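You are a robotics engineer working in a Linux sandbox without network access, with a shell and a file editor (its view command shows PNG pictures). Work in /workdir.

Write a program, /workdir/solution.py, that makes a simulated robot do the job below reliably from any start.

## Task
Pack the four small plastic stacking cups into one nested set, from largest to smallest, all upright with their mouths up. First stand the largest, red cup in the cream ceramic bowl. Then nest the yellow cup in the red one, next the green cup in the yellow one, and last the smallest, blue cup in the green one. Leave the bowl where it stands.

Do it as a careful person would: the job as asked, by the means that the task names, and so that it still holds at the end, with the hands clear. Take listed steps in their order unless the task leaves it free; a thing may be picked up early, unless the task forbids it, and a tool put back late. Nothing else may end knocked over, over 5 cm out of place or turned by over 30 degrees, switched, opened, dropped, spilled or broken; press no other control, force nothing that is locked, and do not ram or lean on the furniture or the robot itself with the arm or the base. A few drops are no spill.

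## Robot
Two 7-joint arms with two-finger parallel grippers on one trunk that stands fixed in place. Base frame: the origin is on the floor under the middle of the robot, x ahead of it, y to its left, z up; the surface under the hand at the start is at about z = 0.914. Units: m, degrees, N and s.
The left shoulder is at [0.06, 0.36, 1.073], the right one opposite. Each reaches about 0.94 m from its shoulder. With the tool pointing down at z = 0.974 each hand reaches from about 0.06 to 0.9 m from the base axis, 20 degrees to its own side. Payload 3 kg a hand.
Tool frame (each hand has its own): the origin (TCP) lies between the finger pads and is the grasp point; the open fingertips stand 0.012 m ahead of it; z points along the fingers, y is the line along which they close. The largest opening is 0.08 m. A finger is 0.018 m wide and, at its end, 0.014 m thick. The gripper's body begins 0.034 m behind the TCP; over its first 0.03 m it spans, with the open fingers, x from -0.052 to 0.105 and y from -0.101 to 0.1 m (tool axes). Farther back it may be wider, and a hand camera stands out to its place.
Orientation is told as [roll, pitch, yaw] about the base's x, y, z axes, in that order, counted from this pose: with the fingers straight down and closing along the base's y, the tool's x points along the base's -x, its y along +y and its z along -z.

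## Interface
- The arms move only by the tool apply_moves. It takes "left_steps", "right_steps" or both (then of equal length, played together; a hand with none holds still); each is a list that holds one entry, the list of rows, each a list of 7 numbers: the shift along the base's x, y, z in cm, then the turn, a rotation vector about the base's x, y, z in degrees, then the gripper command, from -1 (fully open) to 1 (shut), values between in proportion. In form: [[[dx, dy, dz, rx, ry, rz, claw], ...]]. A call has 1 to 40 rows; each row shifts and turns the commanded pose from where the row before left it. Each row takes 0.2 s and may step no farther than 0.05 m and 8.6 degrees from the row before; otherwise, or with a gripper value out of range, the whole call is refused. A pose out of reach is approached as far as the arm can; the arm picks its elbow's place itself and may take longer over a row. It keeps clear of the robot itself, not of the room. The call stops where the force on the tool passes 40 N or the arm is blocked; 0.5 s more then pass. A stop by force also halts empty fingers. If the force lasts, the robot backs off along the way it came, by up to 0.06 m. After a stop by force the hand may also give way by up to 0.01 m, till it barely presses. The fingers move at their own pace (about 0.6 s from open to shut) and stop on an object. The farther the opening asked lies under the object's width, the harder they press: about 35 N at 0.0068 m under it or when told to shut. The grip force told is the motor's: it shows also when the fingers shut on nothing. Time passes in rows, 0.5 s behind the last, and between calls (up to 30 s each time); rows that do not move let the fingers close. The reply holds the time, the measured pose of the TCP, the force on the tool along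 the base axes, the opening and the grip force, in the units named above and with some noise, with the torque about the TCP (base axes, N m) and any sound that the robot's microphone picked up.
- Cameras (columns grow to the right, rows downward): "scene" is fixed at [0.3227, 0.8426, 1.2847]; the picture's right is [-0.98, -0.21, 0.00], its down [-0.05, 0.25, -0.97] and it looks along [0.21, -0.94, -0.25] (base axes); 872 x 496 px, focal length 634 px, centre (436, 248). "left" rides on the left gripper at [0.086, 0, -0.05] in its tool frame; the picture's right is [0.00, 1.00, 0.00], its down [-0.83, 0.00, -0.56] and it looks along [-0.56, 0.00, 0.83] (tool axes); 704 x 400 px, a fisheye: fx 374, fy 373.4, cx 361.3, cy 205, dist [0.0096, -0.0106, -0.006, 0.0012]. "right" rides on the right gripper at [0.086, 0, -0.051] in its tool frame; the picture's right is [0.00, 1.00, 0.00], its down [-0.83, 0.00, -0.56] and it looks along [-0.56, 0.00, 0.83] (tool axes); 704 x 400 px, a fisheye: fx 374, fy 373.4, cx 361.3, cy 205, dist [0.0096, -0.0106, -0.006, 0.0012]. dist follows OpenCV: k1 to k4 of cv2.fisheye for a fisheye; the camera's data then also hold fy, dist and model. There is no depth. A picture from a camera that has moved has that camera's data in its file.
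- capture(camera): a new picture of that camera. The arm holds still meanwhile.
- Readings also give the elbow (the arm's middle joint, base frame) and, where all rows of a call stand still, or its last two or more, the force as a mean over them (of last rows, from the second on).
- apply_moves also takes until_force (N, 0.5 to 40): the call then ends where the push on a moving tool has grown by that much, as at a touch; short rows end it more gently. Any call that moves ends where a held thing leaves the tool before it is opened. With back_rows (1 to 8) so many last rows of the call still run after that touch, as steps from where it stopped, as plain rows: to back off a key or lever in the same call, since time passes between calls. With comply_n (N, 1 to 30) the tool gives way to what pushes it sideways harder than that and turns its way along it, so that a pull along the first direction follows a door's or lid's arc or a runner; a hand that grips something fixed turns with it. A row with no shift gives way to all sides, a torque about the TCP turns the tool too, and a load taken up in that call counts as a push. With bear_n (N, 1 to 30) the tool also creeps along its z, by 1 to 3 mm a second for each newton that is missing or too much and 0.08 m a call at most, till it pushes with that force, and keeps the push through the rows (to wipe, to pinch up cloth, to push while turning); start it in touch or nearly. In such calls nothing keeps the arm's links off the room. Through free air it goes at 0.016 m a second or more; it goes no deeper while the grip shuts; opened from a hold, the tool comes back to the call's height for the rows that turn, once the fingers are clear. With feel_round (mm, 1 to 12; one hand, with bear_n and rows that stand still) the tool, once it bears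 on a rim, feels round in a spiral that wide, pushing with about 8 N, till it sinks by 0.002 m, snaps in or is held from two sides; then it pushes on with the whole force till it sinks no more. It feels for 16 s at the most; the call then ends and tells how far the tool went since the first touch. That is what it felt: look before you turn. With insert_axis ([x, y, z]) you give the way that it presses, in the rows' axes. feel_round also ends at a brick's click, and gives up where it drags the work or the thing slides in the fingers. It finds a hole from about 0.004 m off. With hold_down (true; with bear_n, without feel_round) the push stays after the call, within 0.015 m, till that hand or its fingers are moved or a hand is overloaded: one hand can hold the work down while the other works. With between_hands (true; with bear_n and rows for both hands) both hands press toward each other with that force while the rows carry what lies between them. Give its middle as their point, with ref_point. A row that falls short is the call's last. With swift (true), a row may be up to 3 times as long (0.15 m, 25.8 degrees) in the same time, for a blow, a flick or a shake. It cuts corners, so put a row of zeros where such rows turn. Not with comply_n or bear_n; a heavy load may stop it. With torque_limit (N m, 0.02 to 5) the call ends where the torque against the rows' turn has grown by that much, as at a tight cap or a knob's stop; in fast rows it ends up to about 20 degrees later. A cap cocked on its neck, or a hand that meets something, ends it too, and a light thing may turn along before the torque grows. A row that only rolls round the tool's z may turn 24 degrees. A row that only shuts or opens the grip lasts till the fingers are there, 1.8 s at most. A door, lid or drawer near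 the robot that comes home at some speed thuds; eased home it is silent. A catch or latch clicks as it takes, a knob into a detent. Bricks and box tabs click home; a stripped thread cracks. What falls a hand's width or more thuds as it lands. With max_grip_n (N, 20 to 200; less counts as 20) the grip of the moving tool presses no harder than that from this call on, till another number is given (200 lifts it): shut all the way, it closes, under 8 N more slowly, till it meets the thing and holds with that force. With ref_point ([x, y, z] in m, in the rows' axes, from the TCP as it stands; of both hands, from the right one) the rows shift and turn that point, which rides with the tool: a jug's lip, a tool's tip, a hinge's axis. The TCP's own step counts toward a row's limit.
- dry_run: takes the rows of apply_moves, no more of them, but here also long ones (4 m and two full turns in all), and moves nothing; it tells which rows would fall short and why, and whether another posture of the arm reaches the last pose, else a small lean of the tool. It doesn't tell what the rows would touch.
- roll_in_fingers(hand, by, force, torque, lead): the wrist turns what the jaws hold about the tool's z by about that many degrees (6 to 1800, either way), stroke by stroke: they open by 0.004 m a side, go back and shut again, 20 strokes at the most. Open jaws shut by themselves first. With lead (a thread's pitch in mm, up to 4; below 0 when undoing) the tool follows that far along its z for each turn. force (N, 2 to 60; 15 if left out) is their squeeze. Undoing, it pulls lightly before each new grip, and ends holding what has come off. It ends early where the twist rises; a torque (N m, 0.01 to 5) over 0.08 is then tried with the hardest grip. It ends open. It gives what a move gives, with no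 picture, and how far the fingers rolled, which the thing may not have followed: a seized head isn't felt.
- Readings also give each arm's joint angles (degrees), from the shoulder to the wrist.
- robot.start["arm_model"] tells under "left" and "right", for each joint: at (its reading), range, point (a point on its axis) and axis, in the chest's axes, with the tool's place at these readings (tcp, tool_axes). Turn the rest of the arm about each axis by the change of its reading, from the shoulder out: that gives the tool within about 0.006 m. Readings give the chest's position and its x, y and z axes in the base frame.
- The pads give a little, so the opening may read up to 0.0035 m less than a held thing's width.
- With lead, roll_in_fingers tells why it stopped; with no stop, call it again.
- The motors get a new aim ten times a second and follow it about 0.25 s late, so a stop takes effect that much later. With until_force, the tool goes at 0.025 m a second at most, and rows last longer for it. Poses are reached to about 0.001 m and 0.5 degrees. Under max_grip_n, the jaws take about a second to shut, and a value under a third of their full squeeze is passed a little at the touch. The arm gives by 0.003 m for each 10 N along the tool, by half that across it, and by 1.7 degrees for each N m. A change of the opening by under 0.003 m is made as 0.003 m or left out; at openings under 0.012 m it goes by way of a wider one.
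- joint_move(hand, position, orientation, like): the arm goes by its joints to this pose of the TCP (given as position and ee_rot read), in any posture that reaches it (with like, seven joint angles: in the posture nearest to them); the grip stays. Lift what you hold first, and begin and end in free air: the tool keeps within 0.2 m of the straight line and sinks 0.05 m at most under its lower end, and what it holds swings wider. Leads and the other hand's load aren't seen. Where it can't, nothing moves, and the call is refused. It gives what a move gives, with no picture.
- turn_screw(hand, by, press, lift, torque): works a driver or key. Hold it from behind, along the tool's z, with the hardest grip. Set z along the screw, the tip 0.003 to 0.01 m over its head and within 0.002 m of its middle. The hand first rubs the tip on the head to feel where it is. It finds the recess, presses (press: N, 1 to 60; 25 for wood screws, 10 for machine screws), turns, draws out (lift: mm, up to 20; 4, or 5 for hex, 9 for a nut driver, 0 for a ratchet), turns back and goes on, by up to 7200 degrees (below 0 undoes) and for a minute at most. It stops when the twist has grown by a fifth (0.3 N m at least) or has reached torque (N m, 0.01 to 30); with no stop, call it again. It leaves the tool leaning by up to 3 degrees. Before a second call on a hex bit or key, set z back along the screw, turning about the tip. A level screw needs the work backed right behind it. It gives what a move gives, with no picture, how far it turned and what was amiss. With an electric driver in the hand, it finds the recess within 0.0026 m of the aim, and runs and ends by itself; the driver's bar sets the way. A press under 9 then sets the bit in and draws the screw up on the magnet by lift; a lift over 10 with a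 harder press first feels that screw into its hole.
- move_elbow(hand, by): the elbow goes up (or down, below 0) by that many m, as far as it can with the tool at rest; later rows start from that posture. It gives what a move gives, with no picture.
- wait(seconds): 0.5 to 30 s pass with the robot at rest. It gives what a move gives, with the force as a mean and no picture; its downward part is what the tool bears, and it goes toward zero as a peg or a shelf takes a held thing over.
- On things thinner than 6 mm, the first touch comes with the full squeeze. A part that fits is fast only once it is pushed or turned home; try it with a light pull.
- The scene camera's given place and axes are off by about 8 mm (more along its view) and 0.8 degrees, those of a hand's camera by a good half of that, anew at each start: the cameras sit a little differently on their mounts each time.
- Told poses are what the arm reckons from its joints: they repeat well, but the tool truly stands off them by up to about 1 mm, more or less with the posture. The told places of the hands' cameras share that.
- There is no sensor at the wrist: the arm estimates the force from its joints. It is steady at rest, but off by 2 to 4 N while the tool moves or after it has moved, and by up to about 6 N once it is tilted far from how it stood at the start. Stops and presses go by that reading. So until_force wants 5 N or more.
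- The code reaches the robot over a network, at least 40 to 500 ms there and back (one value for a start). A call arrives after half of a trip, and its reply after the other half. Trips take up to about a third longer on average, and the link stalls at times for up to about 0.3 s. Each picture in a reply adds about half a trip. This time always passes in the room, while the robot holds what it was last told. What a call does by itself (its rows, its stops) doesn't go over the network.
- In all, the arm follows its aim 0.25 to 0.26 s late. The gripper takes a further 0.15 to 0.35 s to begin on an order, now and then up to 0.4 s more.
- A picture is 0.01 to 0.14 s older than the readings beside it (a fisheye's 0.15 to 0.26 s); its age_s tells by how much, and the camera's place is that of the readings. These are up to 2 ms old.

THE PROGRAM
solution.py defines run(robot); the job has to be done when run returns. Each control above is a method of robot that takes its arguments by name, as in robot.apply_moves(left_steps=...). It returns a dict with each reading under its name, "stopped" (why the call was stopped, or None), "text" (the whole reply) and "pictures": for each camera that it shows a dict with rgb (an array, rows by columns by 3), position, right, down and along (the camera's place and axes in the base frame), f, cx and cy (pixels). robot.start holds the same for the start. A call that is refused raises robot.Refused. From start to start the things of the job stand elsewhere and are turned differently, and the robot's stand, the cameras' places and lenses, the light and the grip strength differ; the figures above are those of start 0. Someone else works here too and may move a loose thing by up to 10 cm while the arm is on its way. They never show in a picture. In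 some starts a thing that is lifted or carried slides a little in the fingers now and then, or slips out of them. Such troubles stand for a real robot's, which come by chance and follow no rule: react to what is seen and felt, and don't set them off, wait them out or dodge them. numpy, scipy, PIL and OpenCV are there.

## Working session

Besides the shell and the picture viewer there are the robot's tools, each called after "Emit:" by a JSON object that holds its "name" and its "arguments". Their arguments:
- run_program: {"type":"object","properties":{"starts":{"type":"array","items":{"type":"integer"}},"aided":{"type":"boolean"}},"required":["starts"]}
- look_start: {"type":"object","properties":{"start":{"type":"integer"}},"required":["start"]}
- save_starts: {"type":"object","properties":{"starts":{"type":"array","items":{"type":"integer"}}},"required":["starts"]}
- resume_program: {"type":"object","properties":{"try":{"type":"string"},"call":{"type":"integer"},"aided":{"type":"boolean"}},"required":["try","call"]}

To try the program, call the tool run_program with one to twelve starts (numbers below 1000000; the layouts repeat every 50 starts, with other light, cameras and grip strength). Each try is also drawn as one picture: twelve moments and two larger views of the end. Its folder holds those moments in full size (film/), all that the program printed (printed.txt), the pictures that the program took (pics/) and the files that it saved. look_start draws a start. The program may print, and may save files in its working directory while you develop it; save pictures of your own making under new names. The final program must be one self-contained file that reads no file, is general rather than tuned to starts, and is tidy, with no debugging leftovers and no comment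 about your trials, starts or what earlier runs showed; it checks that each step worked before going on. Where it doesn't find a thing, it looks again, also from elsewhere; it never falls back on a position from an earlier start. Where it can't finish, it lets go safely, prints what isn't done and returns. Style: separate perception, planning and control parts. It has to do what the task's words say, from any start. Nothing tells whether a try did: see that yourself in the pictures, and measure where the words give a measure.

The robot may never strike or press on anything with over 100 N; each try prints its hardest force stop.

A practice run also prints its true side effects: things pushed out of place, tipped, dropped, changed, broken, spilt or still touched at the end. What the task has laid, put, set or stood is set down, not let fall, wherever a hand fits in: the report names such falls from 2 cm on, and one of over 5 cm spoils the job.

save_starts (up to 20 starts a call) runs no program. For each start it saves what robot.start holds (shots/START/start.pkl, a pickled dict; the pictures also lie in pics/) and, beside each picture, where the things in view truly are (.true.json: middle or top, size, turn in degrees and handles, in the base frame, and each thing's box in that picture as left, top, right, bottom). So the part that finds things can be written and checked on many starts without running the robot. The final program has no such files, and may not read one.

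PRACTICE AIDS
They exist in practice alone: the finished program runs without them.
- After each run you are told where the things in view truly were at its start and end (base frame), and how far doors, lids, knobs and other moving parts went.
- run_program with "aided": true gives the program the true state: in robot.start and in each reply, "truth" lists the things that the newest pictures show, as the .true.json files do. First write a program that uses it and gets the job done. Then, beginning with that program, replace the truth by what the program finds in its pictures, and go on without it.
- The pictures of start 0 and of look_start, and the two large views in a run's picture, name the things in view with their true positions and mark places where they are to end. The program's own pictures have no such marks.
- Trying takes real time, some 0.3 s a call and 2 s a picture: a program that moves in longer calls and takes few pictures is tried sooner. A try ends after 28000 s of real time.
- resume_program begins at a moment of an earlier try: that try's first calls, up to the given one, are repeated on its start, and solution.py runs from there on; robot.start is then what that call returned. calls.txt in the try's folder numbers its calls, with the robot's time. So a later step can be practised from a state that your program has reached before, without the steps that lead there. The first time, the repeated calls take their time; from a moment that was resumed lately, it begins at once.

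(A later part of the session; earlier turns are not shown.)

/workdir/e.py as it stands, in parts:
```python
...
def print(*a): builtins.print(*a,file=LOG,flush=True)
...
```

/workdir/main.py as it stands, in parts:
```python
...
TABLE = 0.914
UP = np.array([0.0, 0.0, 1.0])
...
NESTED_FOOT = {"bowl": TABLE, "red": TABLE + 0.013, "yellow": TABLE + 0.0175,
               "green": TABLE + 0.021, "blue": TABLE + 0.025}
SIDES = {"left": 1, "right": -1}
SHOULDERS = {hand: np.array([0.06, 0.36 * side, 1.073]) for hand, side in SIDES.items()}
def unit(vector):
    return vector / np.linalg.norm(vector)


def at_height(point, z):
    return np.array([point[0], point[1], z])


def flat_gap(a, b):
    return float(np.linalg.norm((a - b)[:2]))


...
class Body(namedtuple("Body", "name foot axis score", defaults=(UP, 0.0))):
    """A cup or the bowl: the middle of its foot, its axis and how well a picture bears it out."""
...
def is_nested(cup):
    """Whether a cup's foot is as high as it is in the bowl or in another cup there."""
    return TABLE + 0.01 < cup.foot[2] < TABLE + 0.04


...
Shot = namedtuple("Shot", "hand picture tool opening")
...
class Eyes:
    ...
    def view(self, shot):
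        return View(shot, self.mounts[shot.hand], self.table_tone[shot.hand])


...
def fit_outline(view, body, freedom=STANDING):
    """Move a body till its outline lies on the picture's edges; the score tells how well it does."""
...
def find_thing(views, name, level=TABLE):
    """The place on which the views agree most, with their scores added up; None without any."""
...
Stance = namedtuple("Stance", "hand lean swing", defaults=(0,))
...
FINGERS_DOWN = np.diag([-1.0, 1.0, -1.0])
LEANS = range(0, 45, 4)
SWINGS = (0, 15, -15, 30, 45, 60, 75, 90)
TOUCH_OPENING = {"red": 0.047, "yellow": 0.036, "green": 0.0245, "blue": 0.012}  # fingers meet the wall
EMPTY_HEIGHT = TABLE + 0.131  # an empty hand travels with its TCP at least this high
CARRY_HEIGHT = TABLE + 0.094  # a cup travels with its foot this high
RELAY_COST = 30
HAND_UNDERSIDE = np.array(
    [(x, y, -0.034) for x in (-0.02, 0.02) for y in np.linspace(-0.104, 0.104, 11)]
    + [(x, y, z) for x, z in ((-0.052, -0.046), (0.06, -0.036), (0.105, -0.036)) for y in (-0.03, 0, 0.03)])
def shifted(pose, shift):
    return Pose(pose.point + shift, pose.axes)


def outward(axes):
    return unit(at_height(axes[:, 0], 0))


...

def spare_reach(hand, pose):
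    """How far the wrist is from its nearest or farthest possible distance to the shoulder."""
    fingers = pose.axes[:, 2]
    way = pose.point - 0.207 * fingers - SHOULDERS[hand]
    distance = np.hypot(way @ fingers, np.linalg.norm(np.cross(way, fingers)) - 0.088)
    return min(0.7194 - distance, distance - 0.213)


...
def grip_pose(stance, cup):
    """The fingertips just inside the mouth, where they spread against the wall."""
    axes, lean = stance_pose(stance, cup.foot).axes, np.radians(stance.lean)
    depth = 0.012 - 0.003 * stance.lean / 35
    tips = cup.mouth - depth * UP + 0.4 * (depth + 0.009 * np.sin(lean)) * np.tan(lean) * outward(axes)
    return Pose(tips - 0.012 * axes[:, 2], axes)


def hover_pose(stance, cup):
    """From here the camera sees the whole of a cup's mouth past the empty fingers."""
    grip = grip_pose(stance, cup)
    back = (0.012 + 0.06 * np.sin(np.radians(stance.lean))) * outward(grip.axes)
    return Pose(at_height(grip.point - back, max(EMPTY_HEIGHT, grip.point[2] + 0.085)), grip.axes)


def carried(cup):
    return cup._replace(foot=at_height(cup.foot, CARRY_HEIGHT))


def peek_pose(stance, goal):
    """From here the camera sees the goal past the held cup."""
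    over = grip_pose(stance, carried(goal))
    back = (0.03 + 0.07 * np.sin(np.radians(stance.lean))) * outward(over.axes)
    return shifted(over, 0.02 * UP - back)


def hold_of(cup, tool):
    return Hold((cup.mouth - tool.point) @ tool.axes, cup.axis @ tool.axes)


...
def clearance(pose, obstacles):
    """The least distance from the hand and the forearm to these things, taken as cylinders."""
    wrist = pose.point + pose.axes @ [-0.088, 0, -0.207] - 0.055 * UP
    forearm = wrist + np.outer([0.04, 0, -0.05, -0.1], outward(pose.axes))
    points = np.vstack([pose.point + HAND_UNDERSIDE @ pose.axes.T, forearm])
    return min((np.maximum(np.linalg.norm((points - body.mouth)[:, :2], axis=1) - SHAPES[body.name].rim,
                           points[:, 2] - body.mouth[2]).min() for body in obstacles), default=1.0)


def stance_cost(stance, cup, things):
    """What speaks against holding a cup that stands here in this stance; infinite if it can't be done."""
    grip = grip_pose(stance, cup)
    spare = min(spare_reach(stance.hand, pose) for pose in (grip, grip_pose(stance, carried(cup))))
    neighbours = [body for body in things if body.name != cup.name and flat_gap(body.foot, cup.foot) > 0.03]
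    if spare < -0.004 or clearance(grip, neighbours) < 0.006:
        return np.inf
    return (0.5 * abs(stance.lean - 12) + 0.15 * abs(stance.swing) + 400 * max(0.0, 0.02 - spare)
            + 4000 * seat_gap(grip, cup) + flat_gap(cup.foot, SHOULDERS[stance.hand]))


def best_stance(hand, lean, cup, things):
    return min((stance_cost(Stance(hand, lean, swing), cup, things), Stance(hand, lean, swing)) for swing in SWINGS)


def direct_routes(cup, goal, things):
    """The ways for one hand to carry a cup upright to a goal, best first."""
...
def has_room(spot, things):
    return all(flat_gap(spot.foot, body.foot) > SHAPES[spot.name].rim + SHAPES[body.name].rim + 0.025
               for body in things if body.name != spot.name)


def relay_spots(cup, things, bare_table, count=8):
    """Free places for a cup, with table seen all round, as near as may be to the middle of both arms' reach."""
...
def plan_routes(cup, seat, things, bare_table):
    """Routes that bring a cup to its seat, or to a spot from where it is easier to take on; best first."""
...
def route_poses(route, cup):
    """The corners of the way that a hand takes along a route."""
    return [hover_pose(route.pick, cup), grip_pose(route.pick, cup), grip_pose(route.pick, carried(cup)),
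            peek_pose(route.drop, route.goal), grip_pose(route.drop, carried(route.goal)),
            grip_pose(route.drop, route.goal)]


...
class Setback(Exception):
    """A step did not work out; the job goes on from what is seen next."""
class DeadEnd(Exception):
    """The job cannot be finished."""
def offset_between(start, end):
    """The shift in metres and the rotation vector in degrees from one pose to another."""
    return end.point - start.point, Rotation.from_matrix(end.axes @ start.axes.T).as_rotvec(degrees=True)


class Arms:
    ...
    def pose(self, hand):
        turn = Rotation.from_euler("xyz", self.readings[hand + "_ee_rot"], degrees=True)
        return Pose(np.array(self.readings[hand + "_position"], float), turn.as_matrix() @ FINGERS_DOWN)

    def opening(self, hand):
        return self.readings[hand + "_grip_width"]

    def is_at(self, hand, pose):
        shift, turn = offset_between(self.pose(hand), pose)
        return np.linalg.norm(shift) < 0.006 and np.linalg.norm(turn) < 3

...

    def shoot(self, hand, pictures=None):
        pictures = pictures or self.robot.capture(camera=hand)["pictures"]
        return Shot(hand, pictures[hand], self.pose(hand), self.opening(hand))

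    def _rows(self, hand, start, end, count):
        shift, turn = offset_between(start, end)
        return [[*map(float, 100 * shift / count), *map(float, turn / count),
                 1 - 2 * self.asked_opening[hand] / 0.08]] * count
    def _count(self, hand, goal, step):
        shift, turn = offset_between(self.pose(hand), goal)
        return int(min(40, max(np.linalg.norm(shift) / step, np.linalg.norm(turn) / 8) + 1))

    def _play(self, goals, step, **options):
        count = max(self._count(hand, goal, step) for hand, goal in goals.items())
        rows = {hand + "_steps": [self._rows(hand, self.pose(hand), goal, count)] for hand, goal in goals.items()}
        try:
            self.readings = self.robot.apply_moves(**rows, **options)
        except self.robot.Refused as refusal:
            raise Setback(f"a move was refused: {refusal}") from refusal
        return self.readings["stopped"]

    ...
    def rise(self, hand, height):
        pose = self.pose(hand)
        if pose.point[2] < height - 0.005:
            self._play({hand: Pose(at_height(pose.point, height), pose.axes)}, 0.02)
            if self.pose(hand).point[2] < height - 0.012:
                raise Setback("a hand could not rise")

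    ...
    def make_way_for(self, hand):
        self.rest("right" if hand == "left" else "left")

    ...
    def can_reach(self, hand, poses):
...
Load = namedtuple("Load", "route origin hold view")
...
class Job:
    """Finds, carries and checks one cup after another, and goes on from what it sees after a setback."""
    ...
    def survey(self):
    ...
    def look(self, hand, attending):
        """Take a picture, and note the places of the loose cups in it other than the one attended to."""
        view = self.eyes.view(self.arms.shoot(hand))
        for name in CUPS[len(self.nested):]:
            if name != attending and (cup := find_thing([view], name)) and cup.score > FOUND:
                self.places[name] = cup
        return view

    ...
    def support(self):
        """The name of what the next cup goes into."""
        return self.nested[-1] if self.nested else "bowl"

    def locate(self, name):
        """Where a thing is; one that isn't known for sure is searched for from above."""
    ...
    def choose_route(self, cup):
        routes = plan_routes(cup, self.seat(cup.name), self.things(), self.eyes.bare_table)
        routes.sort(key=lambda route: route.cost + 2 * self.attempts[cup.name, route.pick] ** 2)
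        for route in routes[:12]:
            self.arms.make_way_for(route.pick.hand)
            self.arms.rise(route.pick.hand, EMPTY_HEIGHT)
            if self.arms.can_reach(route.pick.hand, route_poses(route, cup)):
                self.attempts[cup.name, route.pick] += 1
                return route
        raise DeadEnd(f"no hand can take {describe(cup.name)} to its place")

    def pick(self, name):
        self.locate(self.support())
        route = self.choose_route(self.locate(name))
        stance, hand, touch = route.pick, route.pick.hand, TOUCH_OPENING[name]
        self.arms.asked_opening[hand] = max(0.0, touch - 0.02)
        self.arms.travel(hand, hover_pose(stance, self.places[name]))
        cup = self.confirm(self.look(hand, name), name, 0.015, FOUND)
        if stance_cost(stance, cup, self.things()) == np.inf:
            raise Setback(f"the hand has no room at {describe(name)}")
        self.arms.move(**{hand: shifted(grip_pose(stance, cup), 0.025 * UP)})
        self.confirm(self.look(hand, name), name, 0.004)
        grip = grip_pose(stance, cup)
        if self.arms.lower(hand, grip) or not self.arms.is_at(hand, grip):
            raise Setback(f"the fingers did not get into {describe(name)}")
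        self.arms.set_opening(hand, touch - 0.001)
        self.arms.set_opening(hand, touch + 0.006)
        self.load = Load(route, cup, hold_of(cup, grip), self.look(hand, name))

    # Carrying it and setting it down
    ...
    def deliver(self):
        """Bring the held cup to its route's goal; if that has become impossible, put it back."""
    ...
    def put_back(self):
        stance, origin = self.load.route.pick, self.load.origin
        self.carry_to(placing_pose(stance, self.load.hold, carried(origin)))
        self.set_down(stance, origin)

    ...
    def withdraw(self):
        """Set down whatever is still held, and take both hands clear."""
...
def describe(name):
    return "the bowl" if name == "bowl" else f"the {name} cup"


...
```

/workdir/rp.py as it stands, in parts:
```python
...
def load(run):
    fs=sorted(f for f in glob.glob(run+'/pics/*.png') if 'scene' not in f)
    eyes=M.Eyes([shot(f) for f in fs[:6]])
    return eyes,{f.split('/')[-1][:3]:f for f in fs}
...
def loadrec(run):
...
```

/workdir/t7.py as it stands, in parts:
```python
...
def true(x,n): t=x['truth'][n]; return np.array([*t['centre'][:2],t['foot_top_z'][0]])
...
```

```bash
cd /workdir && cat > cal5.py <<'E'
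import glob,numpy as np,main as M,rp,re,sys
rows=[]
for r in sorted(sum((glob.glob(f'runs/{a}_*') for a in sys.argv[1:]),[])):
    L=[l.split() for l in open(r+'/calls.txt')]
    lat=np.mean([float(b[1])-float(a[1]) for a,b in zip(L,L[1:]) if b[3]=='capture'])
    e,S,R=rp.loadrec(r); T=open(r+'/log.txt').read().splitlines(); out={'left':[],'right':[]}
    for a,b in zip(T,T[1:]):
        if a.startswith('  shot') and b.startswith('CONFIRM') and ' 0.015 ' in b:
            k=int(a.split()[1]); name=b.split()[1]; foot=np.array([float(x) for x in b.split('[')[-1].strip(']').split()])
            v=e.view(S[k]); f=M.fit_outline(v,M.Body(name,foot),M.STACKED)
            if f.score>.8: out[S[k].hand].append('%s%+.1f'%(name[0],1e3*(f.foot[2]-foot[2])))
    rows.append((lat,r[5:].ljust(14),' '.join(out['left'][:5]).ljust(32),' '.join(out['right'][:5])))
for x in sorted(rows): print('lat %.2f %s L %s R %s'%x)
E
python3 cal5.py 014 015 016 019
```

```text
lat 0.03 015_start26    L r+0.9 g+1.6                      R y+2.6 b+2.9
lat 0.04 016_start70    L g+2.7 b+2.9                      R r+0.6 y-0.4
lat 0.05 015_start33    L r+0.1 g+2.2                      R y-1.5 b+1.6
lat 0.05 014_start5     L g+3.7                            R r+0.0 y-0.7 b-0.1
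lat 0.06 019_start169   L r-1.1 r-4.2 r-2.6                R y-0.6
lat 0.06 015_start21    L r-2.4 g-1.2                      R y+0.8 b+0.7
lat 0.06 016_start50    L r-0.6 g+0.9                      R y-1.7 b-3.6
lat 0.06 014_start27    L r-4.2 y-2.8 y-2.7 g-2.4 b-2.2    R y-1.1
lat 0.07 019_start163   L r+7.1 r+6.8 r+6.1 r+6.7 r+6.3    R r-4.3 r-3.9 r-4.2 r-3.5
lat 0.07 016_start36    L r-2.5 r-3.4                      R y-1.2 g+0.7 b-2.1
lat 0.07 014_start12    L r-2.3 r-2.3 r-2.5 g-1.6          R y-1.6 b-0.9
lat 0.08 019_start215   L r-2.4 g-1.4                      R y-2.5 b-3.3
lat 0.08 015_start22    L                                  R r-2.3 y-2.0 g+1.7 b+0.2
lat 0.08 016_start37    L                                  R r+0.8 r+0.2 y+1.0 g+1.2 b+1.2
lat 0.09 016_start56    L g-0.4                            R r-2.3 y-1.4 g-1.4 b-1.9
lat 0.09 015_start32    L g-1.9                            R r-3.3 y-2.7 y-3.1 b-2.9
lat 0.09 015_start23    L r+1.1 g+3.2                      R y-0.4 b-0.5
lat 0.10 014_start17    L g+2.2                            R r-1.6 y-0.9 b-0.8
lat 0.11 019_start184   L r-0.6 y-1.1 g-0.1 b+0.1          R b-1.0
lat 0.11 015_start25    L r-0.1                            R y-0.3 g+0.8 g+0.6 b+0.2
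lat 0.14 016_start89    L r+0.3 g+1.4 b-0.9                R y-1.0 b+0.3
lat 0.15 019_start154   L r-0.1 b-0.6                      R y+2.0 g+3.3
lat 0.15 019_start153   L r+0.9 g+1.9                      R y+0.9 y-0.2 b+0.8
lat 0.18 015_start31    L r+1.3 g+3.1                      R y-1.5 b-1.2
lat 0.19 015_start28    L r+1.7 r+1.6                      R y+0.0 g+2.3 b+0.3
lat 0.21 019_start227   L r-2.9 y-1.6 g-0.2 b-1.5          R y-2.0
lat 0.21 014_start15    L r+0.7 g+1.2                      R y+0.3 b+0.4
lat 0.22 019_start158   L r-1.3 y-2.7 g-0.8 b-2.0          R 
lat 0.23 019_start206   L g-0.2                            R r-2.7 y-1.5 y-1.9 g-0.6 b-2.0
lat 0.24 015_start24    L r-2.0                            R y-0.4 g-1.0 b-1.0
lat 0.25 016_start35    L r-3.0 g-1.8                      R y-3.3 b-2.3
lat 0.25 016_start51    L r-2.1 g-0.6                      R y-1.4 b-0.9
lat 0.26 014_start14    L r-0.8 g-1.4 b-1.8                R y+0.4
lat 0.26 014_start16    L r+0.3 g+1.2                      R y+1.7 b+2.2
lat 0.26 016_start55    L g+0.3                            R r-1.5 y-1.4 b-2.2
lat 0.32 014_start18    L r+0.8 g+1.4                      R y+1.9 b+2.4
lat 0.33 016_start88    L r+0.7 g+2.4                      R y+0.9 b+2.2
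lat 0.33 015_start29    L r-1.6                            R y-0.2 g+0.3 b-0.1
lat 0.34 014_start38    L r-1.3 r-0.9 g-0.7                R y-0.5 b+0.2
lat 0.35 014_start11    L r+0.6 g+2.3                      R y+1.2 b+1.1
lat 0.36 019_start239   L r-3.2 g-0.9 b-2.9                R y-2.8 b-2.4
lat 0.42 014_start9     L r-0.6 g+1.0                      R y+0.5 y+0.5 b+1.0
lat 0.43 015_start30    L r+0.1 y-0.6 g+0.6                R y-1.1 b-1.1
lat 0.44 016_start57    L r-2.3 g-0.8                      R y-0.7 b-0.3
lat 0.49 014_start10    L                                  R r-0.6 y-0.7 g+0.4 b+0.2
lat 0.53 019_start152   L r+0.8 g+1.5 b+0.9                R y+1.0
lat 0.53 019_start238   L r-3.5 r-3.1 g-1.5                R y-3.2 b-3.0
lat 0.59 016_start77    L r-1.5 y-0.9 g+0.1 b-1.0          R y-1.7
```

```bash
cd /workdir && cat > d169.py <<'E'
import rp,main as M,numpy as np,cv2
np.set_printoptions(precision=4,suppress=True,linewidth=200)
eyes,S,R=rp.loadrec('runs/019_start169')
views=[eyes.view(s) for s in S[:6]]
P={n:M.find_thing(views,n) for n in M.SHAPES}
for n,b in P.items(): print(b)
for k in range(6,len(S)):
    c=M.find_thing([eyes.view(S[k])],'green')
    if c and c.score>.5: print(k,c); 
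    if c and c.score>M.FOUND: P['green']=c
cup=P['green']; top=np.array([.5054,.0069,0])
things=[M.Body(n,M.at_height(top,M.NESTED_FOOT[n])) for n in('bowl','red','yellow')]+[cup,P['blue']]
seat=M.Body('green',M.at_height(top,M.NESTED_FOOT['green']))
print(cup, M.flat_gap(cup.foot,M.SHOULDERS['left']))
for lean in M.LEANS:
    st=M.Stance('left',lean)
    print(lean,M.best_stance('left',lean,cup,things),M.best_stance('left',lean,seat,things),[round(M.spare_reach('left',p),4) for p in (M.grip_pose(st,cup),M.grip_pose(st,M.carried(cup)),M.hover_pose(st,cup))])
print(M.relay_spots(cup,things,eyes.bare_table))
for r in M.plan_routes(cup,seat,things,eyes.bare_table): print(r)
E
python3 d169.py; tail -25 runs/019_start169/calls.txt; grep -h "PICKED green" runs/*start19/log.txt runs/*start69/log.txt runs/*start119/log.txt
```

```text
Body(name='bowl', foot=array([0.509 , 0.0072, 0.914 ]), axis=array([0., 0., 1.]), score=np.float64(4.922263207395253))
Body(name='red', foot=array([0.7505, 0.317 , 0.914 ]), axis=array([0., 0., 1.]), score=np.float64(4.944444444444445))
Body(name='yellow', foot=array([ 0.596 , -0.3801,  0.914 ]), axis=array([0., 0., 1.]), score=np.float64(3.7226027397260277))
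Body(name='green', foot=array([0.9671, 0.1526, 0.914 ]), axis=array([0., 0., 1.]), score=np.float64(1.9791666666666665))
Body(name='blue', foot=array([ 0.7771, -0.1433,  0.914 ]), axis=array([0., 0., 1.]), score=np.float64(3.555882449266998))
Body(name='green', foot=array([0.9671, 0.1526, 0.914 ]), axis=array([0., 0., 1.]), score=np.float64(1.9791666666666665)) 0.9305034927531036
0 (inf, Stance(hand='left', lean=0, swing=-15)) (6.568384350593856, Stance(hand='left', lean=0, swing=0)) [np.float64(-0.1288), np.float64(-0.1447), np.float64(-0.131)]
4 (inf, Stance(hand='left', lean=4, swing=-15)) (4.568384350593856, Stance(hand='left', lean=4, swing=0)) [np.float64(-0.1134), np.float64(-0.129), np.float64(-0.1112)]
8 (inf, Stance(hand='left', lean=8, swing=-15)) (2.5683843505938566, Stance(hand='left', lean=8, swing=0)) [np.float64(-0.0985), np.float64(-0.1135), np.float64(-0.0917)]
12 (inf, Stance(hand='left', lean=12, swing=-15)) (0.5683843505938565, Stance(hand='left', lean=12, swing=0)) [np.float64(-0.0842), np.float64(-0.0984), np.float64(-0.0726)]
16 (inf, Stance(hand='left', lean=16, swing=-15)) (2.5683843505938566, Stance(hand='left', lean=16, swing=0)) [np.float64(-0.0705), np.float64(-0.0839), np.float64(-0.0541)]
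20 (inf, Stance(hand='left', lean=20, swing=-15)) (4.568384350593856, Stance(hand='left', lean=20, swing=0)) [np.float64(-0.0575), np.float64(-0.0699), np.float64(-0.0363)]
24 (inf, Stance(hand='left', lean=24, swing=-15)) (6.568384350593856, Stance(hand='left', lean=24, swing=0)) [np.float64(-0.0454), np.float64(-0.0567), np.float64(-0.0192)]
28 (inf, Stance(hand='left', lean=28, swing=-15)) (8.568384350593856, Stance(hand='left', lean=28, swing=0)) [np.float64(-0.0343), np.float64(-0.0442), np.float64(-0.0031)]
32 (inf, Stance(hand='left', lean=32, swing=-15)) (10.568384350593856, Stance(hand='left', lean=32, swing=0)) [np.float64(-0.0242), np.float64(-0.0327), np.float64(0.0119)]
36 (inf, Stance(hand='left', lean=36, swing=-15)) (12.568384350593856, Stance(hand='left', lean=36, swing=0)) [np.float64(-0.0154), np.float64(-0.0223), np.float64(0.0258)]
40 (inf, Stance(hand='left', lean=40, swing=-15)) (np.float64(19.32492987733895), Stance(hand='left', lean=40, swing=0)) [np.float64(-0.0078), np.float64(-0.013), np.float64(0.0383)]
44 (inf, Stance(hand='left', lean=44, swing=-15)) (np.float64(32.696816439287275), Stance(hand='left', lean=44, swing=0)) [np.float64(-0.0016), np.float64(-0.005), np.float64(0.0493)]
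[Body(name='green', foot=array([0.63 , 0.   , 0.914]), axis=array([0., 0., 1.]), score=0.0), Body(name='green', foot=array([0.67 , 0.   , 0.914]), axis=array([0., 0., 1.]), score=0.0), Body(name='green', foot=array([ 0.63 , -0.04 ,  0.914]), axis=array([0., 0., 1.]), score=0.0), Body(name='green', foot=array([0.63 , 0.04 , 0.914]), axis=array([0., 0., 1.]), score=0.0), Body(name='green', foot=array([ 0.67 , -0.04 ,  0.914]), axis=array([0., 0., 1.]), score=0.0), Body(name='green', foot=array([0.67 , 0.04 , 0.914]), axis=array([0., 0., 1.]), score=0.0), Body(name='green', foot=array([0.71 , 0.   , 0.914]), axis=array([0., 0., 1.]), score=0.0), Body(name='green', foot=array([ 0.63 , -0.08 ,  0.914]), axis=array([0., 0., 1.]), score=0.0)]
34 36.7 s apply_moves
35 37.7 s apply_moves
36 37.7 s capture
37 41.1 s apply_moves
38 41.2 s dry_run
39 42.9 s apply_moves
40 43.0 s capture
41 44.0 s apply_moves
42 44.0 s capture
43 45.7 s apply_moves
44 46.8 s apply_moves
45 48.0 s apply_moves
46 48.0 s capture
47 49.6 s apply_moves
48 52.9 s apply_moves
49 53.0 s capture
50 54.0 s apply_moves
51 54.0 s capture
52 58.1 s apply_moves
53 60.1 s apply_moves
54 61.6 s apply_moves
55 62.8 s apply_moves
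56 63.5 s apply_moves
57 63.6 s capture
58 68.4 s apply_movesgrep: runs/*start69/log.txt: No such file or directory
grep: runs/*start119/log.txt: No such file or directory
```

```bash
cd /workdir && ls; ls shots | wc -l; ls shots/3 shots/3/pics; python3 - <<'E'
import glob,json,numpy as np
f=glob.glob('shots/3/**/*.true.json',recursive=True); print(f); print(open(f[0]).read()[:900])
E
ls runs/011_start19; grep -E "PICKED|CONFIRM green|Setback" runs/*_start19/log.txt runs/*_start19/printed.txt | cut -c1-220
```

```text
bowlcases.pkl
cal2.py
cal3.py
cal4.py
cal5.py
crop.py
d163.py
d163b.py
d169.py
devlib.py
devtail.py
ds.py
e.py
eyes.pkl
eyes2.pkl
faults.py
layouts.pkl
main.py
main_v1.py
mk.sh
mont.py
mounts.pkl
mounts.py
offs.pkl
ortho.py
p1.py
p2.py
per.py
per_old.py
pics
q1.py
rp.py
runs
sh2.py
sheet.py
shots
solution.py
st.py
start0
t1.py
t10.py
t11.py
t12.py
t13.py
t14.py
t15.py
t16.py
t17.py
t18.py
t19.py
t2.py
t20.py
t21.py
t22.py
t3.py
t4.py
t5.py
t6.py
t7.py
t8.py
t9.py
tab.py
v
40
shots/3:
pics
start.pkl

shots/3/pics:
000_left.json
000_left.png
000_left.true.json
000_right.json
000_right.png
000_right.true.json
000_scene.json
000_scene.png
000_scene.true.json
['shots/3/pics/000_scene.true.json', 'shots/3/pics/000_right.true.json', 'shots/3/pics/000_left.true.json']
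{"time_s": 0.0, "things": [{"name": "stacking cup", "centre": [0.651, 0.145, 0.948], "size": [0.09, 0.086, 0.068], "yaw": -80.0, "tilt": 0, "foot_top_z": [0.914, 0.982], "box": [501, 258, 558, 299]}, {"name": "side bowl", "centre": [0.654, -0.005, 0.94], "size": [0.12, 0.117, 0.051], "yaw": -164.0, "tilt": 0, "foot_top_z": [0.914, 0.965], "box": [478, 294, 565, 349]}, {"name": "stacking cup", "centre": [0.573, -0.354, 0.943], "size": [0.078, 0.074, 0.059], "yaw": -90.0, "tilt": 0, "foot_top_z": [0.914, 0.973], "box": [351, 397, 436, 492]}, {"name": "stacking cup", "centre": [0.765, 0.273, 0.939], "size": [0.066, 0.063, 0.05], "yaw": 33.0, "tilt": 0, "foot_top_z": [0.914, 0.964], "box": [583, 255, 622, 292]}, {"name": "stacking cup", "centre": [0.87, -0.241, 0.934], "size": [0.054, 0.051, 0.041], "yaw": -124.0, "tilt": 0, "foot_top_z": [0.914, 0.955], "box": [684, 399, 743, 460]}]}
calls.txt
film
film.png
pics
printed.txt
solution.py
runs/011_start19/printed.txt:Setback: the blue cup is not where it was.
```

```bash
cd /workdir && cat > lay.py <<'E'
import glob,json,numpy as np,main as M
N={0.068:'red',0.051:'bowl',0.059:'yellow',0.05:'green',0.041:'blue'}
LAY={}
for d in glob.glob('shots/*'):
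    T={}
    for f in glob.glob(d+'/pics/*.true.json'):
        for t in json.load(open(f))['things']:
            if t['name'] in('stacking cup','side bowl'): T[N[t['size'][2]]]=np.array([*t['centre'][:2],M.TABLE])
    LAY[int(d[6:])]=T
if __name__=='__main__':
    for n in M.SHAPES:
        a=sorted(((min(M.flat_gap(T[n],s) for s in M.SHOULDERS.values()),k) for k,T in LAY.items() if n in T),reverse=True)
        P=np.array([T[n] for T in LAY.values() if n in T])
        print(n,len(a),' '.join('%.3f(%d)'%x for x in a[:10]),'min %.3f'%a[-1][0],P.min(0)[:2],P.max(0)[:2])
E
python3 lay.py; cat runs/011_start19/printed.txt | head -30; cat runs/011_start19/calls.txt | wc -l; grep -h "PICKED" runs/01[4569]*/log.txt | grep -E "lean=(4[04]|36)" | cut -c1-200
```

```text
bowl 40 0.891(34) 0.821(27) 0.818(13) 0.815(17) 0.800(31) 0.797(37) 0.768(6) 0.763(5) 0.734(1) 0.715(8) min 0.414 [ 0.359 -0.215] [0.903 0.213]
red 40 0.779(27) 0.721(10) 0.694(35) 0.689(19) 0.685(6) 0.680(18) 0.644(33) 0.644(13) 0.629(3) 0.626(31) min 0.304 [ 0.341 -0.118] [0.834 0.382]
yellow 40 0.752(27) 0.745(39) 0.695(21) 0.694(26) 0.676(35) 0.673(24) 0.661(18) 0.651(29) 0.648(37) 0.640(34) min 0.359 [ 0.416 -0.531] [ 0.804 -0.151]
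green 40 0.926(19) 0.912(38) 0.905(13) 0.895(6) 0.844(18) 0.837(28) 0.836(17) 0.834(1) 0.823(7) 0.822(22) min 0.535 [ 0.51  -0.201] [0.963 0.329]
blue 40 0.906(39) 0.895(28) 0.888(25) 0.879(13) 0.878(26) 0.875(24) 0.858(31) 0.853(12) 0.853(5) 0.852(38) min 0.413 [ 0.436 -0.428] [0.946 0.151]
Setback: the blue cup is not where it was.
All four cups are nested in the bowl.
114
PICKED green Stance(hand='left', lean=40, swing=0) Stance(hand='left', lean=40, swing=0) cost 40.3 goal [ 0.5273 -0.0108  0.935 ] seen-nominal [-1.1  0.5 -0.2] [0.3 0.3 0.2]
PICKED red Stance(hand='right', lean=36, swing=0) Stance(hand='right', lean=36, swing=0) cost 29.2 goal [ 0.8316 -0.1605  0.927 ]
PICKED green Stance(hand='left', lean=36, swing=0) Stance(hand='left', lean=36, swing=0) cost 40.1 goal [0.59  0.    0.914]
PICKED green Stance(hand='left', lean=40, swing=0) Stance(hand='left', lean=40, swing=0) cost 41.8 goal [ 0.5282 -0.0113  0.935 ]
PICKED blue Stance(hand='right', lean=36, swing=0) Stance(hand='right', lean=36, swing=0) cost 43.6 goal [0.63  0.12  0.914]
PICKED red Stance(hand='left', lean=36, swing=0) Stance(hand='left', lean=36, swing=0) cost 26.6 goal [0.8996 0.071  0.927 ]
PICKED yellow Stance(hand='left', lean=36, swing=0) Stance(hand='left', lean=36, swing=0) cost 27.6 goal [0.9029 0.071  0.9315]
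PICKED green Stance(hand='left', lean=36, swing=0) Stance(hand='left', lean=36, swing=0) cost 27.0 goal [0.903  0.0704 0.935 ]
PICKED green Stance(hand='left', lean=36, swing=0) Stance(hand='left', lean=36, swing=0) cost 39.8 goal [0.63  0.    0.914]
PICKED green Stance(hand='left', lean=40, swing=0) Stance(hand='left', lean=40, swing=0) cost 41.2 goal [ 0.5271 -0.0094  0.935 ]
PICKED blue Stance(hand='right', lean=36, swing=0) Stance(hand='right', lean=36, swing=0) cost 43.5 goal [0.67  0.12  0.914]
```

```bash
cd /workdir && cp main.py main_v2.py && python3 - <<'E'
import re
s=open('main.py').read()
def sub(a,b):
    global s
    assert s.count(a)==1,(s.count(a),a); s=s.replace(a,b)
sub('''LEANS = range(0, 45, 4)
''','''LEANS = range(0, 57, 4)
''')
sub('''RELAY_COST = 30
''','''RELAY_COST = 30
WRIST_RANGE = (0.213, 0.7194)  # from the shoulder, with the elbow folded and stretched
''')
sub('''def spare_reach(hand, pose):
    """How far the wrist is from its nearest or farthest possible distance to the shoulder."""
    fingers = pose.axes[:, 2]
    way = pose.point - 0.207 * fingers - SHOULDERS[hand]
    distance = np.hypot(way @ fingers, np.linalg.norm(np.cross(way, fingers)) - 0.088)
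    return min(0.7194 - distance, distance - 0.213)
''','''def wrist_distance(hand, pose):
    """How far the wrist is from the shoulder with the tool in this pose."""
    fingers = pose.axes[:, 2]
    way = pose.point - 0.207 * fingers - SHOULDERS[hand]
    return np.hypot(way @ fingers, np.linalg.norm(np.cross(way, fingers)) - 0.088)


def within_reach(hand, pose):
    """The pose, drawn toward the shoulder by as much as it lies beyond the arm's stretch."""
    excess = max(0.0, wrist_distance(hand, pose) - WRIST_RANGE[1] + 0.001)
    return shifted(pose, excess * unit(at_height(SHOULDERS[hand] - pose.point, 0)))
''')
sub('''    depth = 0.012 - 0.003 * stance.lean / 35
''','''    depth = np.interp(stance.lean, [0, 40, 56], [0.012, 0.0086, 0.004])
''')
sub('''    forearm = wrist + np.outer([0.04, 0, -0.05, -0.1], outward(pose.axes))
    points = np.vstack([pose.point + HAND_UNDERSIDE @ pose.axes.T, forearm])
''','''    forearm = [wrist + along * outward(pose.axes) + 0.055 * (np.sin(turn) * pose.axes[:, 1] - np.cos(turn) * UP)
               for along in (0.08, 0.04, 0, -0.05, -0.1) for turn in (-1.2, -0.6, 0, 0.6, 1.2)]
    points = np.vstack([pose.point + HAND_UNDERSIDE @ pose.axes.T, forearm])
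''')
sub('''    wrist = pose.point + pose.axes @ [-0.088, 0, -0.207] - 0.055 * UP
''','''    wrist = pose.point + pose.axes @ [-0.088, 0, -0.207]
''')
sub('''    spare = min(spare_reach(stance.hand, pose) for pose in (grip, grip_pose(stance, carried(cup))))
    neighbours = [body for body in things if body.name != cup.name and flat_gap(body.foot, cup.foot) > 0.03]
    if spare < -0.004 or clearance(grip, neighbours) < 0.006:
        return np.inf
''','''    distances = [wrist_distance(stance.hand, pose) for pose in (grip, grip_pose(stance, carried(cup)))]
    spare = min(WRIST_RANGE[1] - max(distances), min(distances) - WRIST_RANGE[0])
    leeway = 0.003 if is_nested(cup) else 0.008  # spreading fingers take a cup from a little short of its middle
    neighbours = [body for body in things if body.name != cup.name and flat_gap(body.foot, cup.foot) > 0.03]
    if spare < -leeway or clearance(grip, neighbours) < 0.006:
        return np.inf
''')
sub('''    return [hover_pose(route.pick, cup), grip_pose(route.pick, cup), grip_pose(route.pick, carried(cup)),
            peek_pose(route.drop, route.goal), grip_pose(route.drop, carried(route.goal)),
            grip_pose(route.drop, route.goal)]
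''','''    poses = [hover_pose(route.pick, cup), grip_pose(route.pick, cup), grip_pose(route.pick, carried(cup)),
             peek_pose(route.drop, route.goal), grip_pose(route.drop, carried(route.goal)),
             grip_pose(route.drop, route.goal)]
    return [within_reach(route.pick.hand, pose) for pose in poses]
''')
sub('''        shift, turn = offset_between(self.pose(hand), pose)
        return np.linalg.norm(shift) < 0.006''','''        shift, turn = offset_between(self.pose(hand), within_reach(hand, pose))
        return np.linalg.norm(shift) < 0.006''')
sub('''    def shoot(self, hand, pictures=None):
        pictures = pictures or self.robot.capture(camera=hand)["pictures"]
        return Shot(hand, pictures[hand], self.pose(hand), self.opening(hand))
''','''    def shoot(self, hand, pictures=None):
        """A picture is older than the camera place told with it, so the arm has to be at rest before."""
        if pictures is None:
            self.readings = self.robot.wait(seconds=0.5)
            pictures = self.robot.capture(camera=hand)["pictures"]
        return Shot(hand, pictures[hand], self.pose(hand), self.opening(hand))
''')
sub('''        count = max(self._count(hand, goal, step) for hand, goal in goals.items())
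''','''        goals = {hand: within_reach(hand, goal) for hand, goal in goals.items()}
        count = max(self._count(hand, goal, step) for hand, goal in goals.items())
''')
sub('''        self.load = Load(route, cup, hold_of(cup, grip), self.look(hand, name))
''','''        self.load = Load(route, cup, hold_of(cup, within_reach(hand, grip)), self.look(hand, name))
''')
sub('''        raise DeadEnd(f"no hand can take {describe(cup.name)} to its place")
''','''        for name in (cup.name, self.support()):
            self.places[name] = self.places[name]._replace(score=0.0)
        raise Setback(f"no hand can take {describe(cup.name)} to its place")
''')
open('main.py','w').write(s)
E
python3 - <<'E'
import sys; sys.path.insert(0,'/workdir')
import main as M, numpy as np
for name in('green','blue','red'):
  for lean in range(32,61,4):
    st=M.Stance('left',lean); out=[]
    for f in (lambda c:c, M.carried):
        ds=np.arange(.85,.98,.0005)
        ok=[d for d in ds if M.wrist_distance('left',M.grip_pose(st,f(M.Body(name,np.array([.06+d,.36,M.TABLE])))))<M.WRIST_RANGE[1]]
        out.append(max(ok))
    g=M.grip_pose(st,M.Body(name,np.array([.99,.36,M.TABLE])))
    print(name,lean,np.round(out,4),'hand low %.3f wrist z %.3f'%((g.point+M.HAND_UNDERSIDE@g.axes.T)[:,2].min()-M.TABLE,(g.point+g.axes@[-.088,0,-.207])[2]-M.TABLE))
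E
```

```text
green 32 [0.906 0.897] hand low 0.062 wrist z 0.180
green 36 [0.915  0.9075] hand low 0.057 wrist z 0.167
green 40 [0.9225 0.917 ] hand low 0.052 wrist z 0.153
green 44 [0.929  0.9255] hand low 0.048 wrist z 0.139
green 48 [0.934  0.9325] hand low 0.044 wrist z 0.125
green 52 [0.938 0.938] hand low 0.040 wrist z 0.110
green 56 [0.9405 0.9425] hand low 0.035 wrist z 0.096
green 60 [0.94   0.9445] hand low 0.030 wrist z 0.079
blue 32 [0.906  0.8985] hand low 0.053 wrist z 0.171
blue 36 [0.915 0.909] hand low 0.048 wrist z 0.158
blue 40 [0.9225 0.918 ] hand low 0.043 wrist z 0.144
blue 44 [0.9285 0.9265] hand low 0.039 wrist z 0.130
blue 48 [0.9335 0.933 ] hand low 0.035 wrist z 0.116
blue 52 [0.9375 0.9385] hand low 0.031 wrist z 0.101
blue 56 [0.9395 0.943 ] hand low 0.026 wrist z 0.087
blue 60 [0.939  0.9445] hand low 0.021 wrist z 0.070
red 32 [0.9055 0.894 ] hand low 0.080 wrist z 0.198
red 36 [0.9145 0.905 ] hand low 0.075 wrist z 0.185
red 40 [0.9225 0.9145] hand low 0.070 wrist z 0.171
red 44 [0.9295 0.9235] hand low 0.066 wrist z 0.157
red 48 [0.935 0.931] hand low 0.062 wrist z 0.143
red 52 [0.939 0.937] hand low 0.058 wrist z 0.128
red 56 [0.9415 0.9415] hand low 0.053 wrist z 0.114
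red 60 [0.942 0.944] hand low 0.048 wrist z 0.097
```

```bash
cd /workdir && python3 - <<'E'
s=open('main.py').read()
assert 'def within_reach' in s and 'self.robot.wait(seconds=0.5)' in s
s=s.replace('LEANS = range(0, 57, 4)','LEANS = range(0, 53, 4)').replace('[0, 40, 56], [0.012, 0.0086, 0.004]','[0, 40, 52], [0.012, 0.0086, 0.005]')
open('main.py','w').write(s)
E
diff main_v2.py main.py | head -120
cat > fartest.py <<'E'

# ===== far reach practice =====
def _carry(job, name, hand, spot=None):
    cup = job.locate(name)
    things = job.things()
    spots = [spot] if spot else relay_spots(cup, things, job.eyes.bare_table)
    routes = [r for s in spots for r in direct_routes(cup, s, things) if r.pick.hand == hand]
    if not routes:
        print("   no route", hand, cup.foot); return False
    route = min(routes, key=lambda r: r.cost)
    job.arms.make_way_for(hand); job.arms.rise(hand, EMPTY_HEIGHT)
    ok = job.arms.can_reach(hand, route_poses(route, cup))
    print("  ", name, hand, "dist %.4f" % flat_gap(cup.foot, SHOULDERS[hand]), route.pick, "dry", ok)
    if not ok: return False
    job.choose_route = lambda c: route
    job.pick(name); job.deliver()
    print("   landed off by", ((job.places[name].foot - route.goal.foot) * 1e3).round(1))
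    return True

def run(robot):
    job = Job(robot)
    try:
        job.survey()
        for name, d in (("green", .930), ("green", .938), ("green", .944), ("blue", .930), ("blue", .938), ("blue", .944)):
            for _ in range(3):
                try:
                    if job.load: job.put_back()
                    cup = job.locate(name); best = None
                    for far, near in (("left", "right"), ("right", "left")):
                        for a in range(25, 50, 3):
                            p = at_height(SHOULDERS[far] + d * np.array([np.cos(np.radians(a)), -SIDES[far] * np.sin(np.radians(a)), 0]), TABLE)
                            s = Body(name, p)
                            if abs(p[1]) > .3 or not has_room(s, job.things()): continue
                            if not [r for r in direct_routes(cup, s, job.things()) if r.pick.hand == near]: continue
                            c = min(best_stance(far, l, s, job.things())[0] for l in LEANS)
                            if c < np.inf and (best is None or c < best[0]): best = (c, far, near, s)
                    print(name, d, best)
                    if best and _carry(job, name, best[2], best[3]):
                        _carry(job, name, best[1])
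                    break
                except Setback as e:
                    print("   setback", e)
    finally:
        job.withdraw()
        _pk.dump(_REC, open("rec.pkl", "wb"))
E
cat main.py devtail.py fartest.py > solution.py
```

```text
402c402
< LEANS = range(0, 45, 4)
---
> LEANS = range(0, 53, 4)
407a408
> WRIST_RANGE = (0.213, 0.7194)  # from the shoulder, with the elbow folded and stretched
442,443c443,444
< def spare_reach(hand, pose):
<     """How far the wrist is from its nearest or farthest possible distance to the shoulder."""
---
> def wrist_distance(hand, pose):
>     """How far the wrist is from the shoulder with the tool in this pose."""
446,447c447,453
<     distance = np.hypot(way @ fingers, np.linalg.norm(np.cross(way, fingers)) - 0.088)
<     return min(0.7194 - distance, distance - 0.213)
---
>     return np.hypot(way @ fingers, np.linalg.norm(np.cross(way, fingers)) - 0.088)
> 
> 
> def within_reach(hand, pose):
>     """The pose, drawn toward the shoulder by as much as it lies beyond the arm's stretch."""
>     excess = max(0.0, wrist_distance(hand, pose) - WRIST_RANGE[1] + 0.001)
>     return shifted(pose, excess * unit(at_height(SHOULDERS[hand] - pose.point, 0)))
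466c472
<     depth = 0.012 - 0.003 * stance.lean / 35
---
>     depth = np.interp(stance.lean, [0, 40, 52], [0.012, 0.0086, 0.005])
515,516c521,523
<     wrist = pose.point + pose.axes @ [-0.088, 0, -0.207] - 0.055 * UP
<     forearm = wrist + np.outer([0.04, 0, -0.05, -0.1], outward(pose.axes))
---
>     wrist = pose.point + pose.axes @ [-0.088, 0, -0.207]
>     forearm = [wrist + along * outward(pose.axes) + 0.055 * (np.sin(turn) * pose.axes[:, 1] - np.cos(turn) * UP)
>                for along in (0.08, 0.04, 0, -0.05, -0.1) for turn in (-1.2, -0.6, 0, 0.6, 1.2)]
525c532,534
<     spare = min(spare_reach(stance.hand, pose) for pose in (grip, grip_pose(stance, carried(cup))))
---
>     distances = [wrist_distance(stance.hand, pose) for pose in (grip, grip_pose(stance, carried(cup)))]
>     spare = min(WRIST_RANGE[1] - max(distances), min(distances) - WRIST_RANGE[0])
>     leeway = 0.003 if is_nested(cup) else 0.008  # spreading fingers take a cup from a little short of its middle
527c536
<     if spare < -0.004 or clearance(grip, neighbours) < 0.006:
---
>     if spare < -leeway or clearance(grip, neighbours) < 0.006:
580,582c589,592
<     return [hover_pose(route.pick, cup), grip_pose(route.pick, cup), grip_pose(route.pick, carried(cup)),
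<             peek_pose(route.drop, route.goal), grip_pose(route.drop, carried(route.goal)),
<             grip_pose(route.drop, route.goal)]
---
>     poses = [hover_pose(route.pick, cup), grip_pose(route.pick, cup), grip_pose(route.pick, carried(cup)),
>              peek_pose(route.drop, route.goal), grip_pose(route.drop, carried(route.goal)),
>              grip_pose(route.drop, route.goal)]
>     return [within_reach(route.pick.hand, pose) for pose in poses]
617c627
<         shift, turn = offset_between(self.pose(hand), pose)
---
>         shift, turn = offset_between(self.pose(hand), within_reach(hand, pose))
625c635,638
<         pictures = pictures or self.robot.capture(camera=hand)["pictures"]
---
>         """A picture is older than the camera place told with it, so the arm has to be at rest before."""
>         if pictures is None:
>             self.readings = self.robot.wait(seconds=0.5)
>             pictures = self.robot.capture(camera=hand)["pictures"]
637a651
>         goals = {hand: within_reach(hand, goal) for hand, goal in goals.items()}
806c820,822
<         raise DeadEnd(f"no hand can take {describe(cup.name)} to its place")
---
>         for name in (cup.name, self.support()):
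>             self.places[name] = self.places[name]._replace(score=0.0)
>         raise Setback(f"no hand can take {describe(cup.name)} to its place")
824c840
<         self.load = Load(route, cup, hold_of(cup, grip), self.look(hand, name))
---
>         self.load = Load(route, cup, hold_of(cup, within_reach(hand, grip)), self.look(hand, name))
```

Emit:
{"name": "run_program", "arguments": {"starts": [265,203]}}

```text
start 265: the program ran to its end; ended at 605 s after 319 calls; force stops 0; side effects: none; picture: runs/020_start265/film.png
truly, at the start (base frame, m): stacking cup middle [0.514, 0.246, 0.948], turned 102.0 degrees; side bowl middle [0.668, -0.011, 0.94], turned -58.0 degrees; stacking cup middle [0.502, -0.372, 0.943], turned -6.0 degrees; stacking cup middle [0.696, 0.189, 0.939], turned 13.0 degrees; stacking cup middle [0.763, -0.336, 0.934], turned 30.0 degrees
truly, at the end (base frame, m): stacking cup middle [0.514, 0.246, 0.948], turned 102.0 degrees; side bowl middle [0.668, -0.011, 0.94], turned -58.0 degrees; stacking cup middle [0.502, -0.372, 0.943], turned -6.0 degrees; stacking cup middle [0.594, 0.118, 0.939], turned -19.0 degrees; stacking cup middle [0.783, -0.25, 0.934], turned 44.0 degrees
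truly, parts that move: wrap top drawer slides from 0 (shut) to 430 (open) mm: 0 at the start, 0 to 0 on the way, 0 at the end; serving drawer slides from 0 (shut) to 430 (open) mm: 0 at the start, 0 to 0 on the way, 0 at the end; wrap second drawer slides from 0 (shut) to 430 (open) mm: 0 at the start, 0 to 0 on the way, 0 at the end
14 ]), axis=array([0., 0., 1.]), score=0.0))
   green left dist 0.6588 Stance(hand='left', lean=12, swing=0) dry True
   landed off by [ 0.3 -1.   0. ]
   green right dist 0.9296 Stance(hand='right', lean=44, swing=0) dry True
   setback the green cup does not stand where it was expected
green 0.93 (np.float64(25.60809135707315), 'right', 'left', Body(name='green', foot=array([0.7724, 0.2378, 0.914 ]), axis=array([0., 0., 1.]), score=0.0))
   green left dist 0.7006 Stance(hand='left', lean=12, swing=0) dry True
   landed off by [ 0.7 -0.2  0. ]
   green right dist 0.9304 Stance(hand='right', lean=44, swing=0) dry True
   landed off by [-1.9 -1.1  0. ]
green 0.938 (np.float64(28.80871789911077), 'left', 'right', Body(name='green', foot=array([ 0.7785, -0.2429,  0.914 ]), axis=array([0., 0., 1.]), score=0.0))
   green right dist 0.5797 Stance(hand='right', lean=12, swing=0) dry True
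   landed off by [ 0.  -0.2  0. ]
   green left dist 0.9381 Stance(hand='left', lean=48, swing=0) dry True
   landed off by [-0.4  1.4  0. ]
green 0.944 (np.float64(31.20929446133692), 'left', 'right', Body(name='green', foot=array([ 0.7831, -0.2468,  0.914 ]), axis=array([0., 0., 1.]), score=0.0))
   green right dist 0.7157 Stance(hand='right', lean=12, swing=0) dry True
   landed off by [ 1.4 -0.1  0. ]
   green left dist 0.9452 Stance(hand='left', lean=52, swing=0) dry True
Note: the green cup has slid on the fingers.
   landed off by [ 3.3 -0.8  0. ]
blue 0.93 (np.float64(25.533263969047194), 'left', 'right', Body(name='blue', foot=array([ 0.8572, -0.119 ,  0.914 ]), axis=array([0., 0., 1.]), score=0.0))
   blue right dist 0.7035 Stance(hand='right', lean=16, swing=0) dry True
   landed off by [0.1 0.  0. ]
   blue left dist 0.9301 Stance(hand='left', lean=44, swing=0) dry True
   landed off by [-1.1  1.3  0. ]
blue 0.938 (np.float64(28.733241599939866), 'left', 'right', Body(name='blue', foot=array([ 0.864 , -0.1231,  0.914 ]), axis=array([0., 0., 1.]), score=0.0))
   blue right dist 0.8079 Stance(hand='right', lean=20, swing=0) dry True
   landed off by [0.2 0.2 0. ]
   blue left dist 0.9380 Stance(hand='left', lean=48, swing=0) dry True
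   landed off by [-2.2  3.   0. ]
blue 0.944 (np.float64(31.47239947035759), 'left', 'right', Body(name='blue', foot=array([ 0.7831, -0.2468,  0.914 ]), axis=array([0., 0., 1.]), score=0.0))
   blue right dist 0.5810 Stance(hand='right', lean=12, swing=0) dry True
   landed off by [-0.8 -4.   0. ]
   no route left [ 0.7823 -0.2507  0.914 ]

start 203: the program ran to its end; ended at 307 s after 169 calls; force stops 0; side effects: none; picture: runs/020_start203/film.png
truly, at the start (base frame, m): stacking cup middle [0.651, 0.145, 0.948], turned -80.0 degrees; side bowl middle [0.654, -0.005, 0.94], turned -164.0 degrees; stacking cup middle [0.573, -0.354, 0.943], turned -90.0 degrees; stacking cup middle [0.765, 0.273, 0.939], turned 33.0 degrees; stacking cup middle [0.87, -0.241, 0.934], turned -124.0 degrees
truly, at the end (base frame, m): stacking cup middle [0.651, 0.145, 0.948], turned -80.0 degrees; side bowl middle [0.654, -0.005, 0.94], turned -164.0 degrees; stacking cup middle [0.573, -0.354, 0.943], turned -90.0 degrees; stacking cup middle [0.986, 0.042, 0.939], turned 19.0 degrees; stacking cup middle [0.785, -0.246, 0.934], turned -178.0 degrees
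green 0.93 (np.float64(25.608091357073235), 'right', 'left', Body(name='green', foot=array([0.9029, 0.033 , 0.914 ]), axis=array([0., 0., 1.]), score=0.0))
   green left dist 0.7106 Stance(hand='left', lean=36, swing=0) dry True
   landed off by [0.2 0.3 0. ]
   green right dist 0.9303 Stance(hand='right', lean=44, swing=0) dry True
   setback the green cup does not stand where it was expected
green 0.93 None
green 0.938 None
green 0.944 None
blue 0.93 (np.float64(25.533263969047194), 'left', 'right', Body(name='blue', foot=array([ 0.8572, -0.119 ,  0.914 ]), axis=array([0., 0., 1.]), score=0.0))
   blue right dist 0.8173 Stance(hand='right', lean=16, swing=0) dry True
   landed off by [-0.3 -1.1  0. ]
   blue left dist 0.9303 Stance(hand='left', lean=44, swing=0) dry True
   landed off by [-2.  -2.5  0. ]
blue 0.938 (np.float64(28.733241599939866), 'left', 'right', Body(name='blue', foot=array([ 0.864 , -0.1231,  0.914 ]), axis=array([0., 0., 1.]), score=0.0))
   blue right dist 0.6392 Stance(hand='right', lean=20, swing=0) dry True
   landed off by [ 1.  -1.8  0. ]
   blue left dist 0.9397 Stance(hand='left', lean=48, swing=0) dry True
   landed off by [-0.5  2.7  0. ]
blue 0.944 (np.float64(31.47239947035759), 'left', 'right', Body(name='blue', foot=array([ 0.7831, -0.2468,  0.914 ]), axis=array([0., 0., 1.]), score=0.0))
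   blue right dist 0.6423 Stance(hand='right', lean=12, swing=0) dry True
   landed off by [ 2.3 -1.1  0. ]
   no route left [ 0.7854 -0.2479  0.914 ]
```

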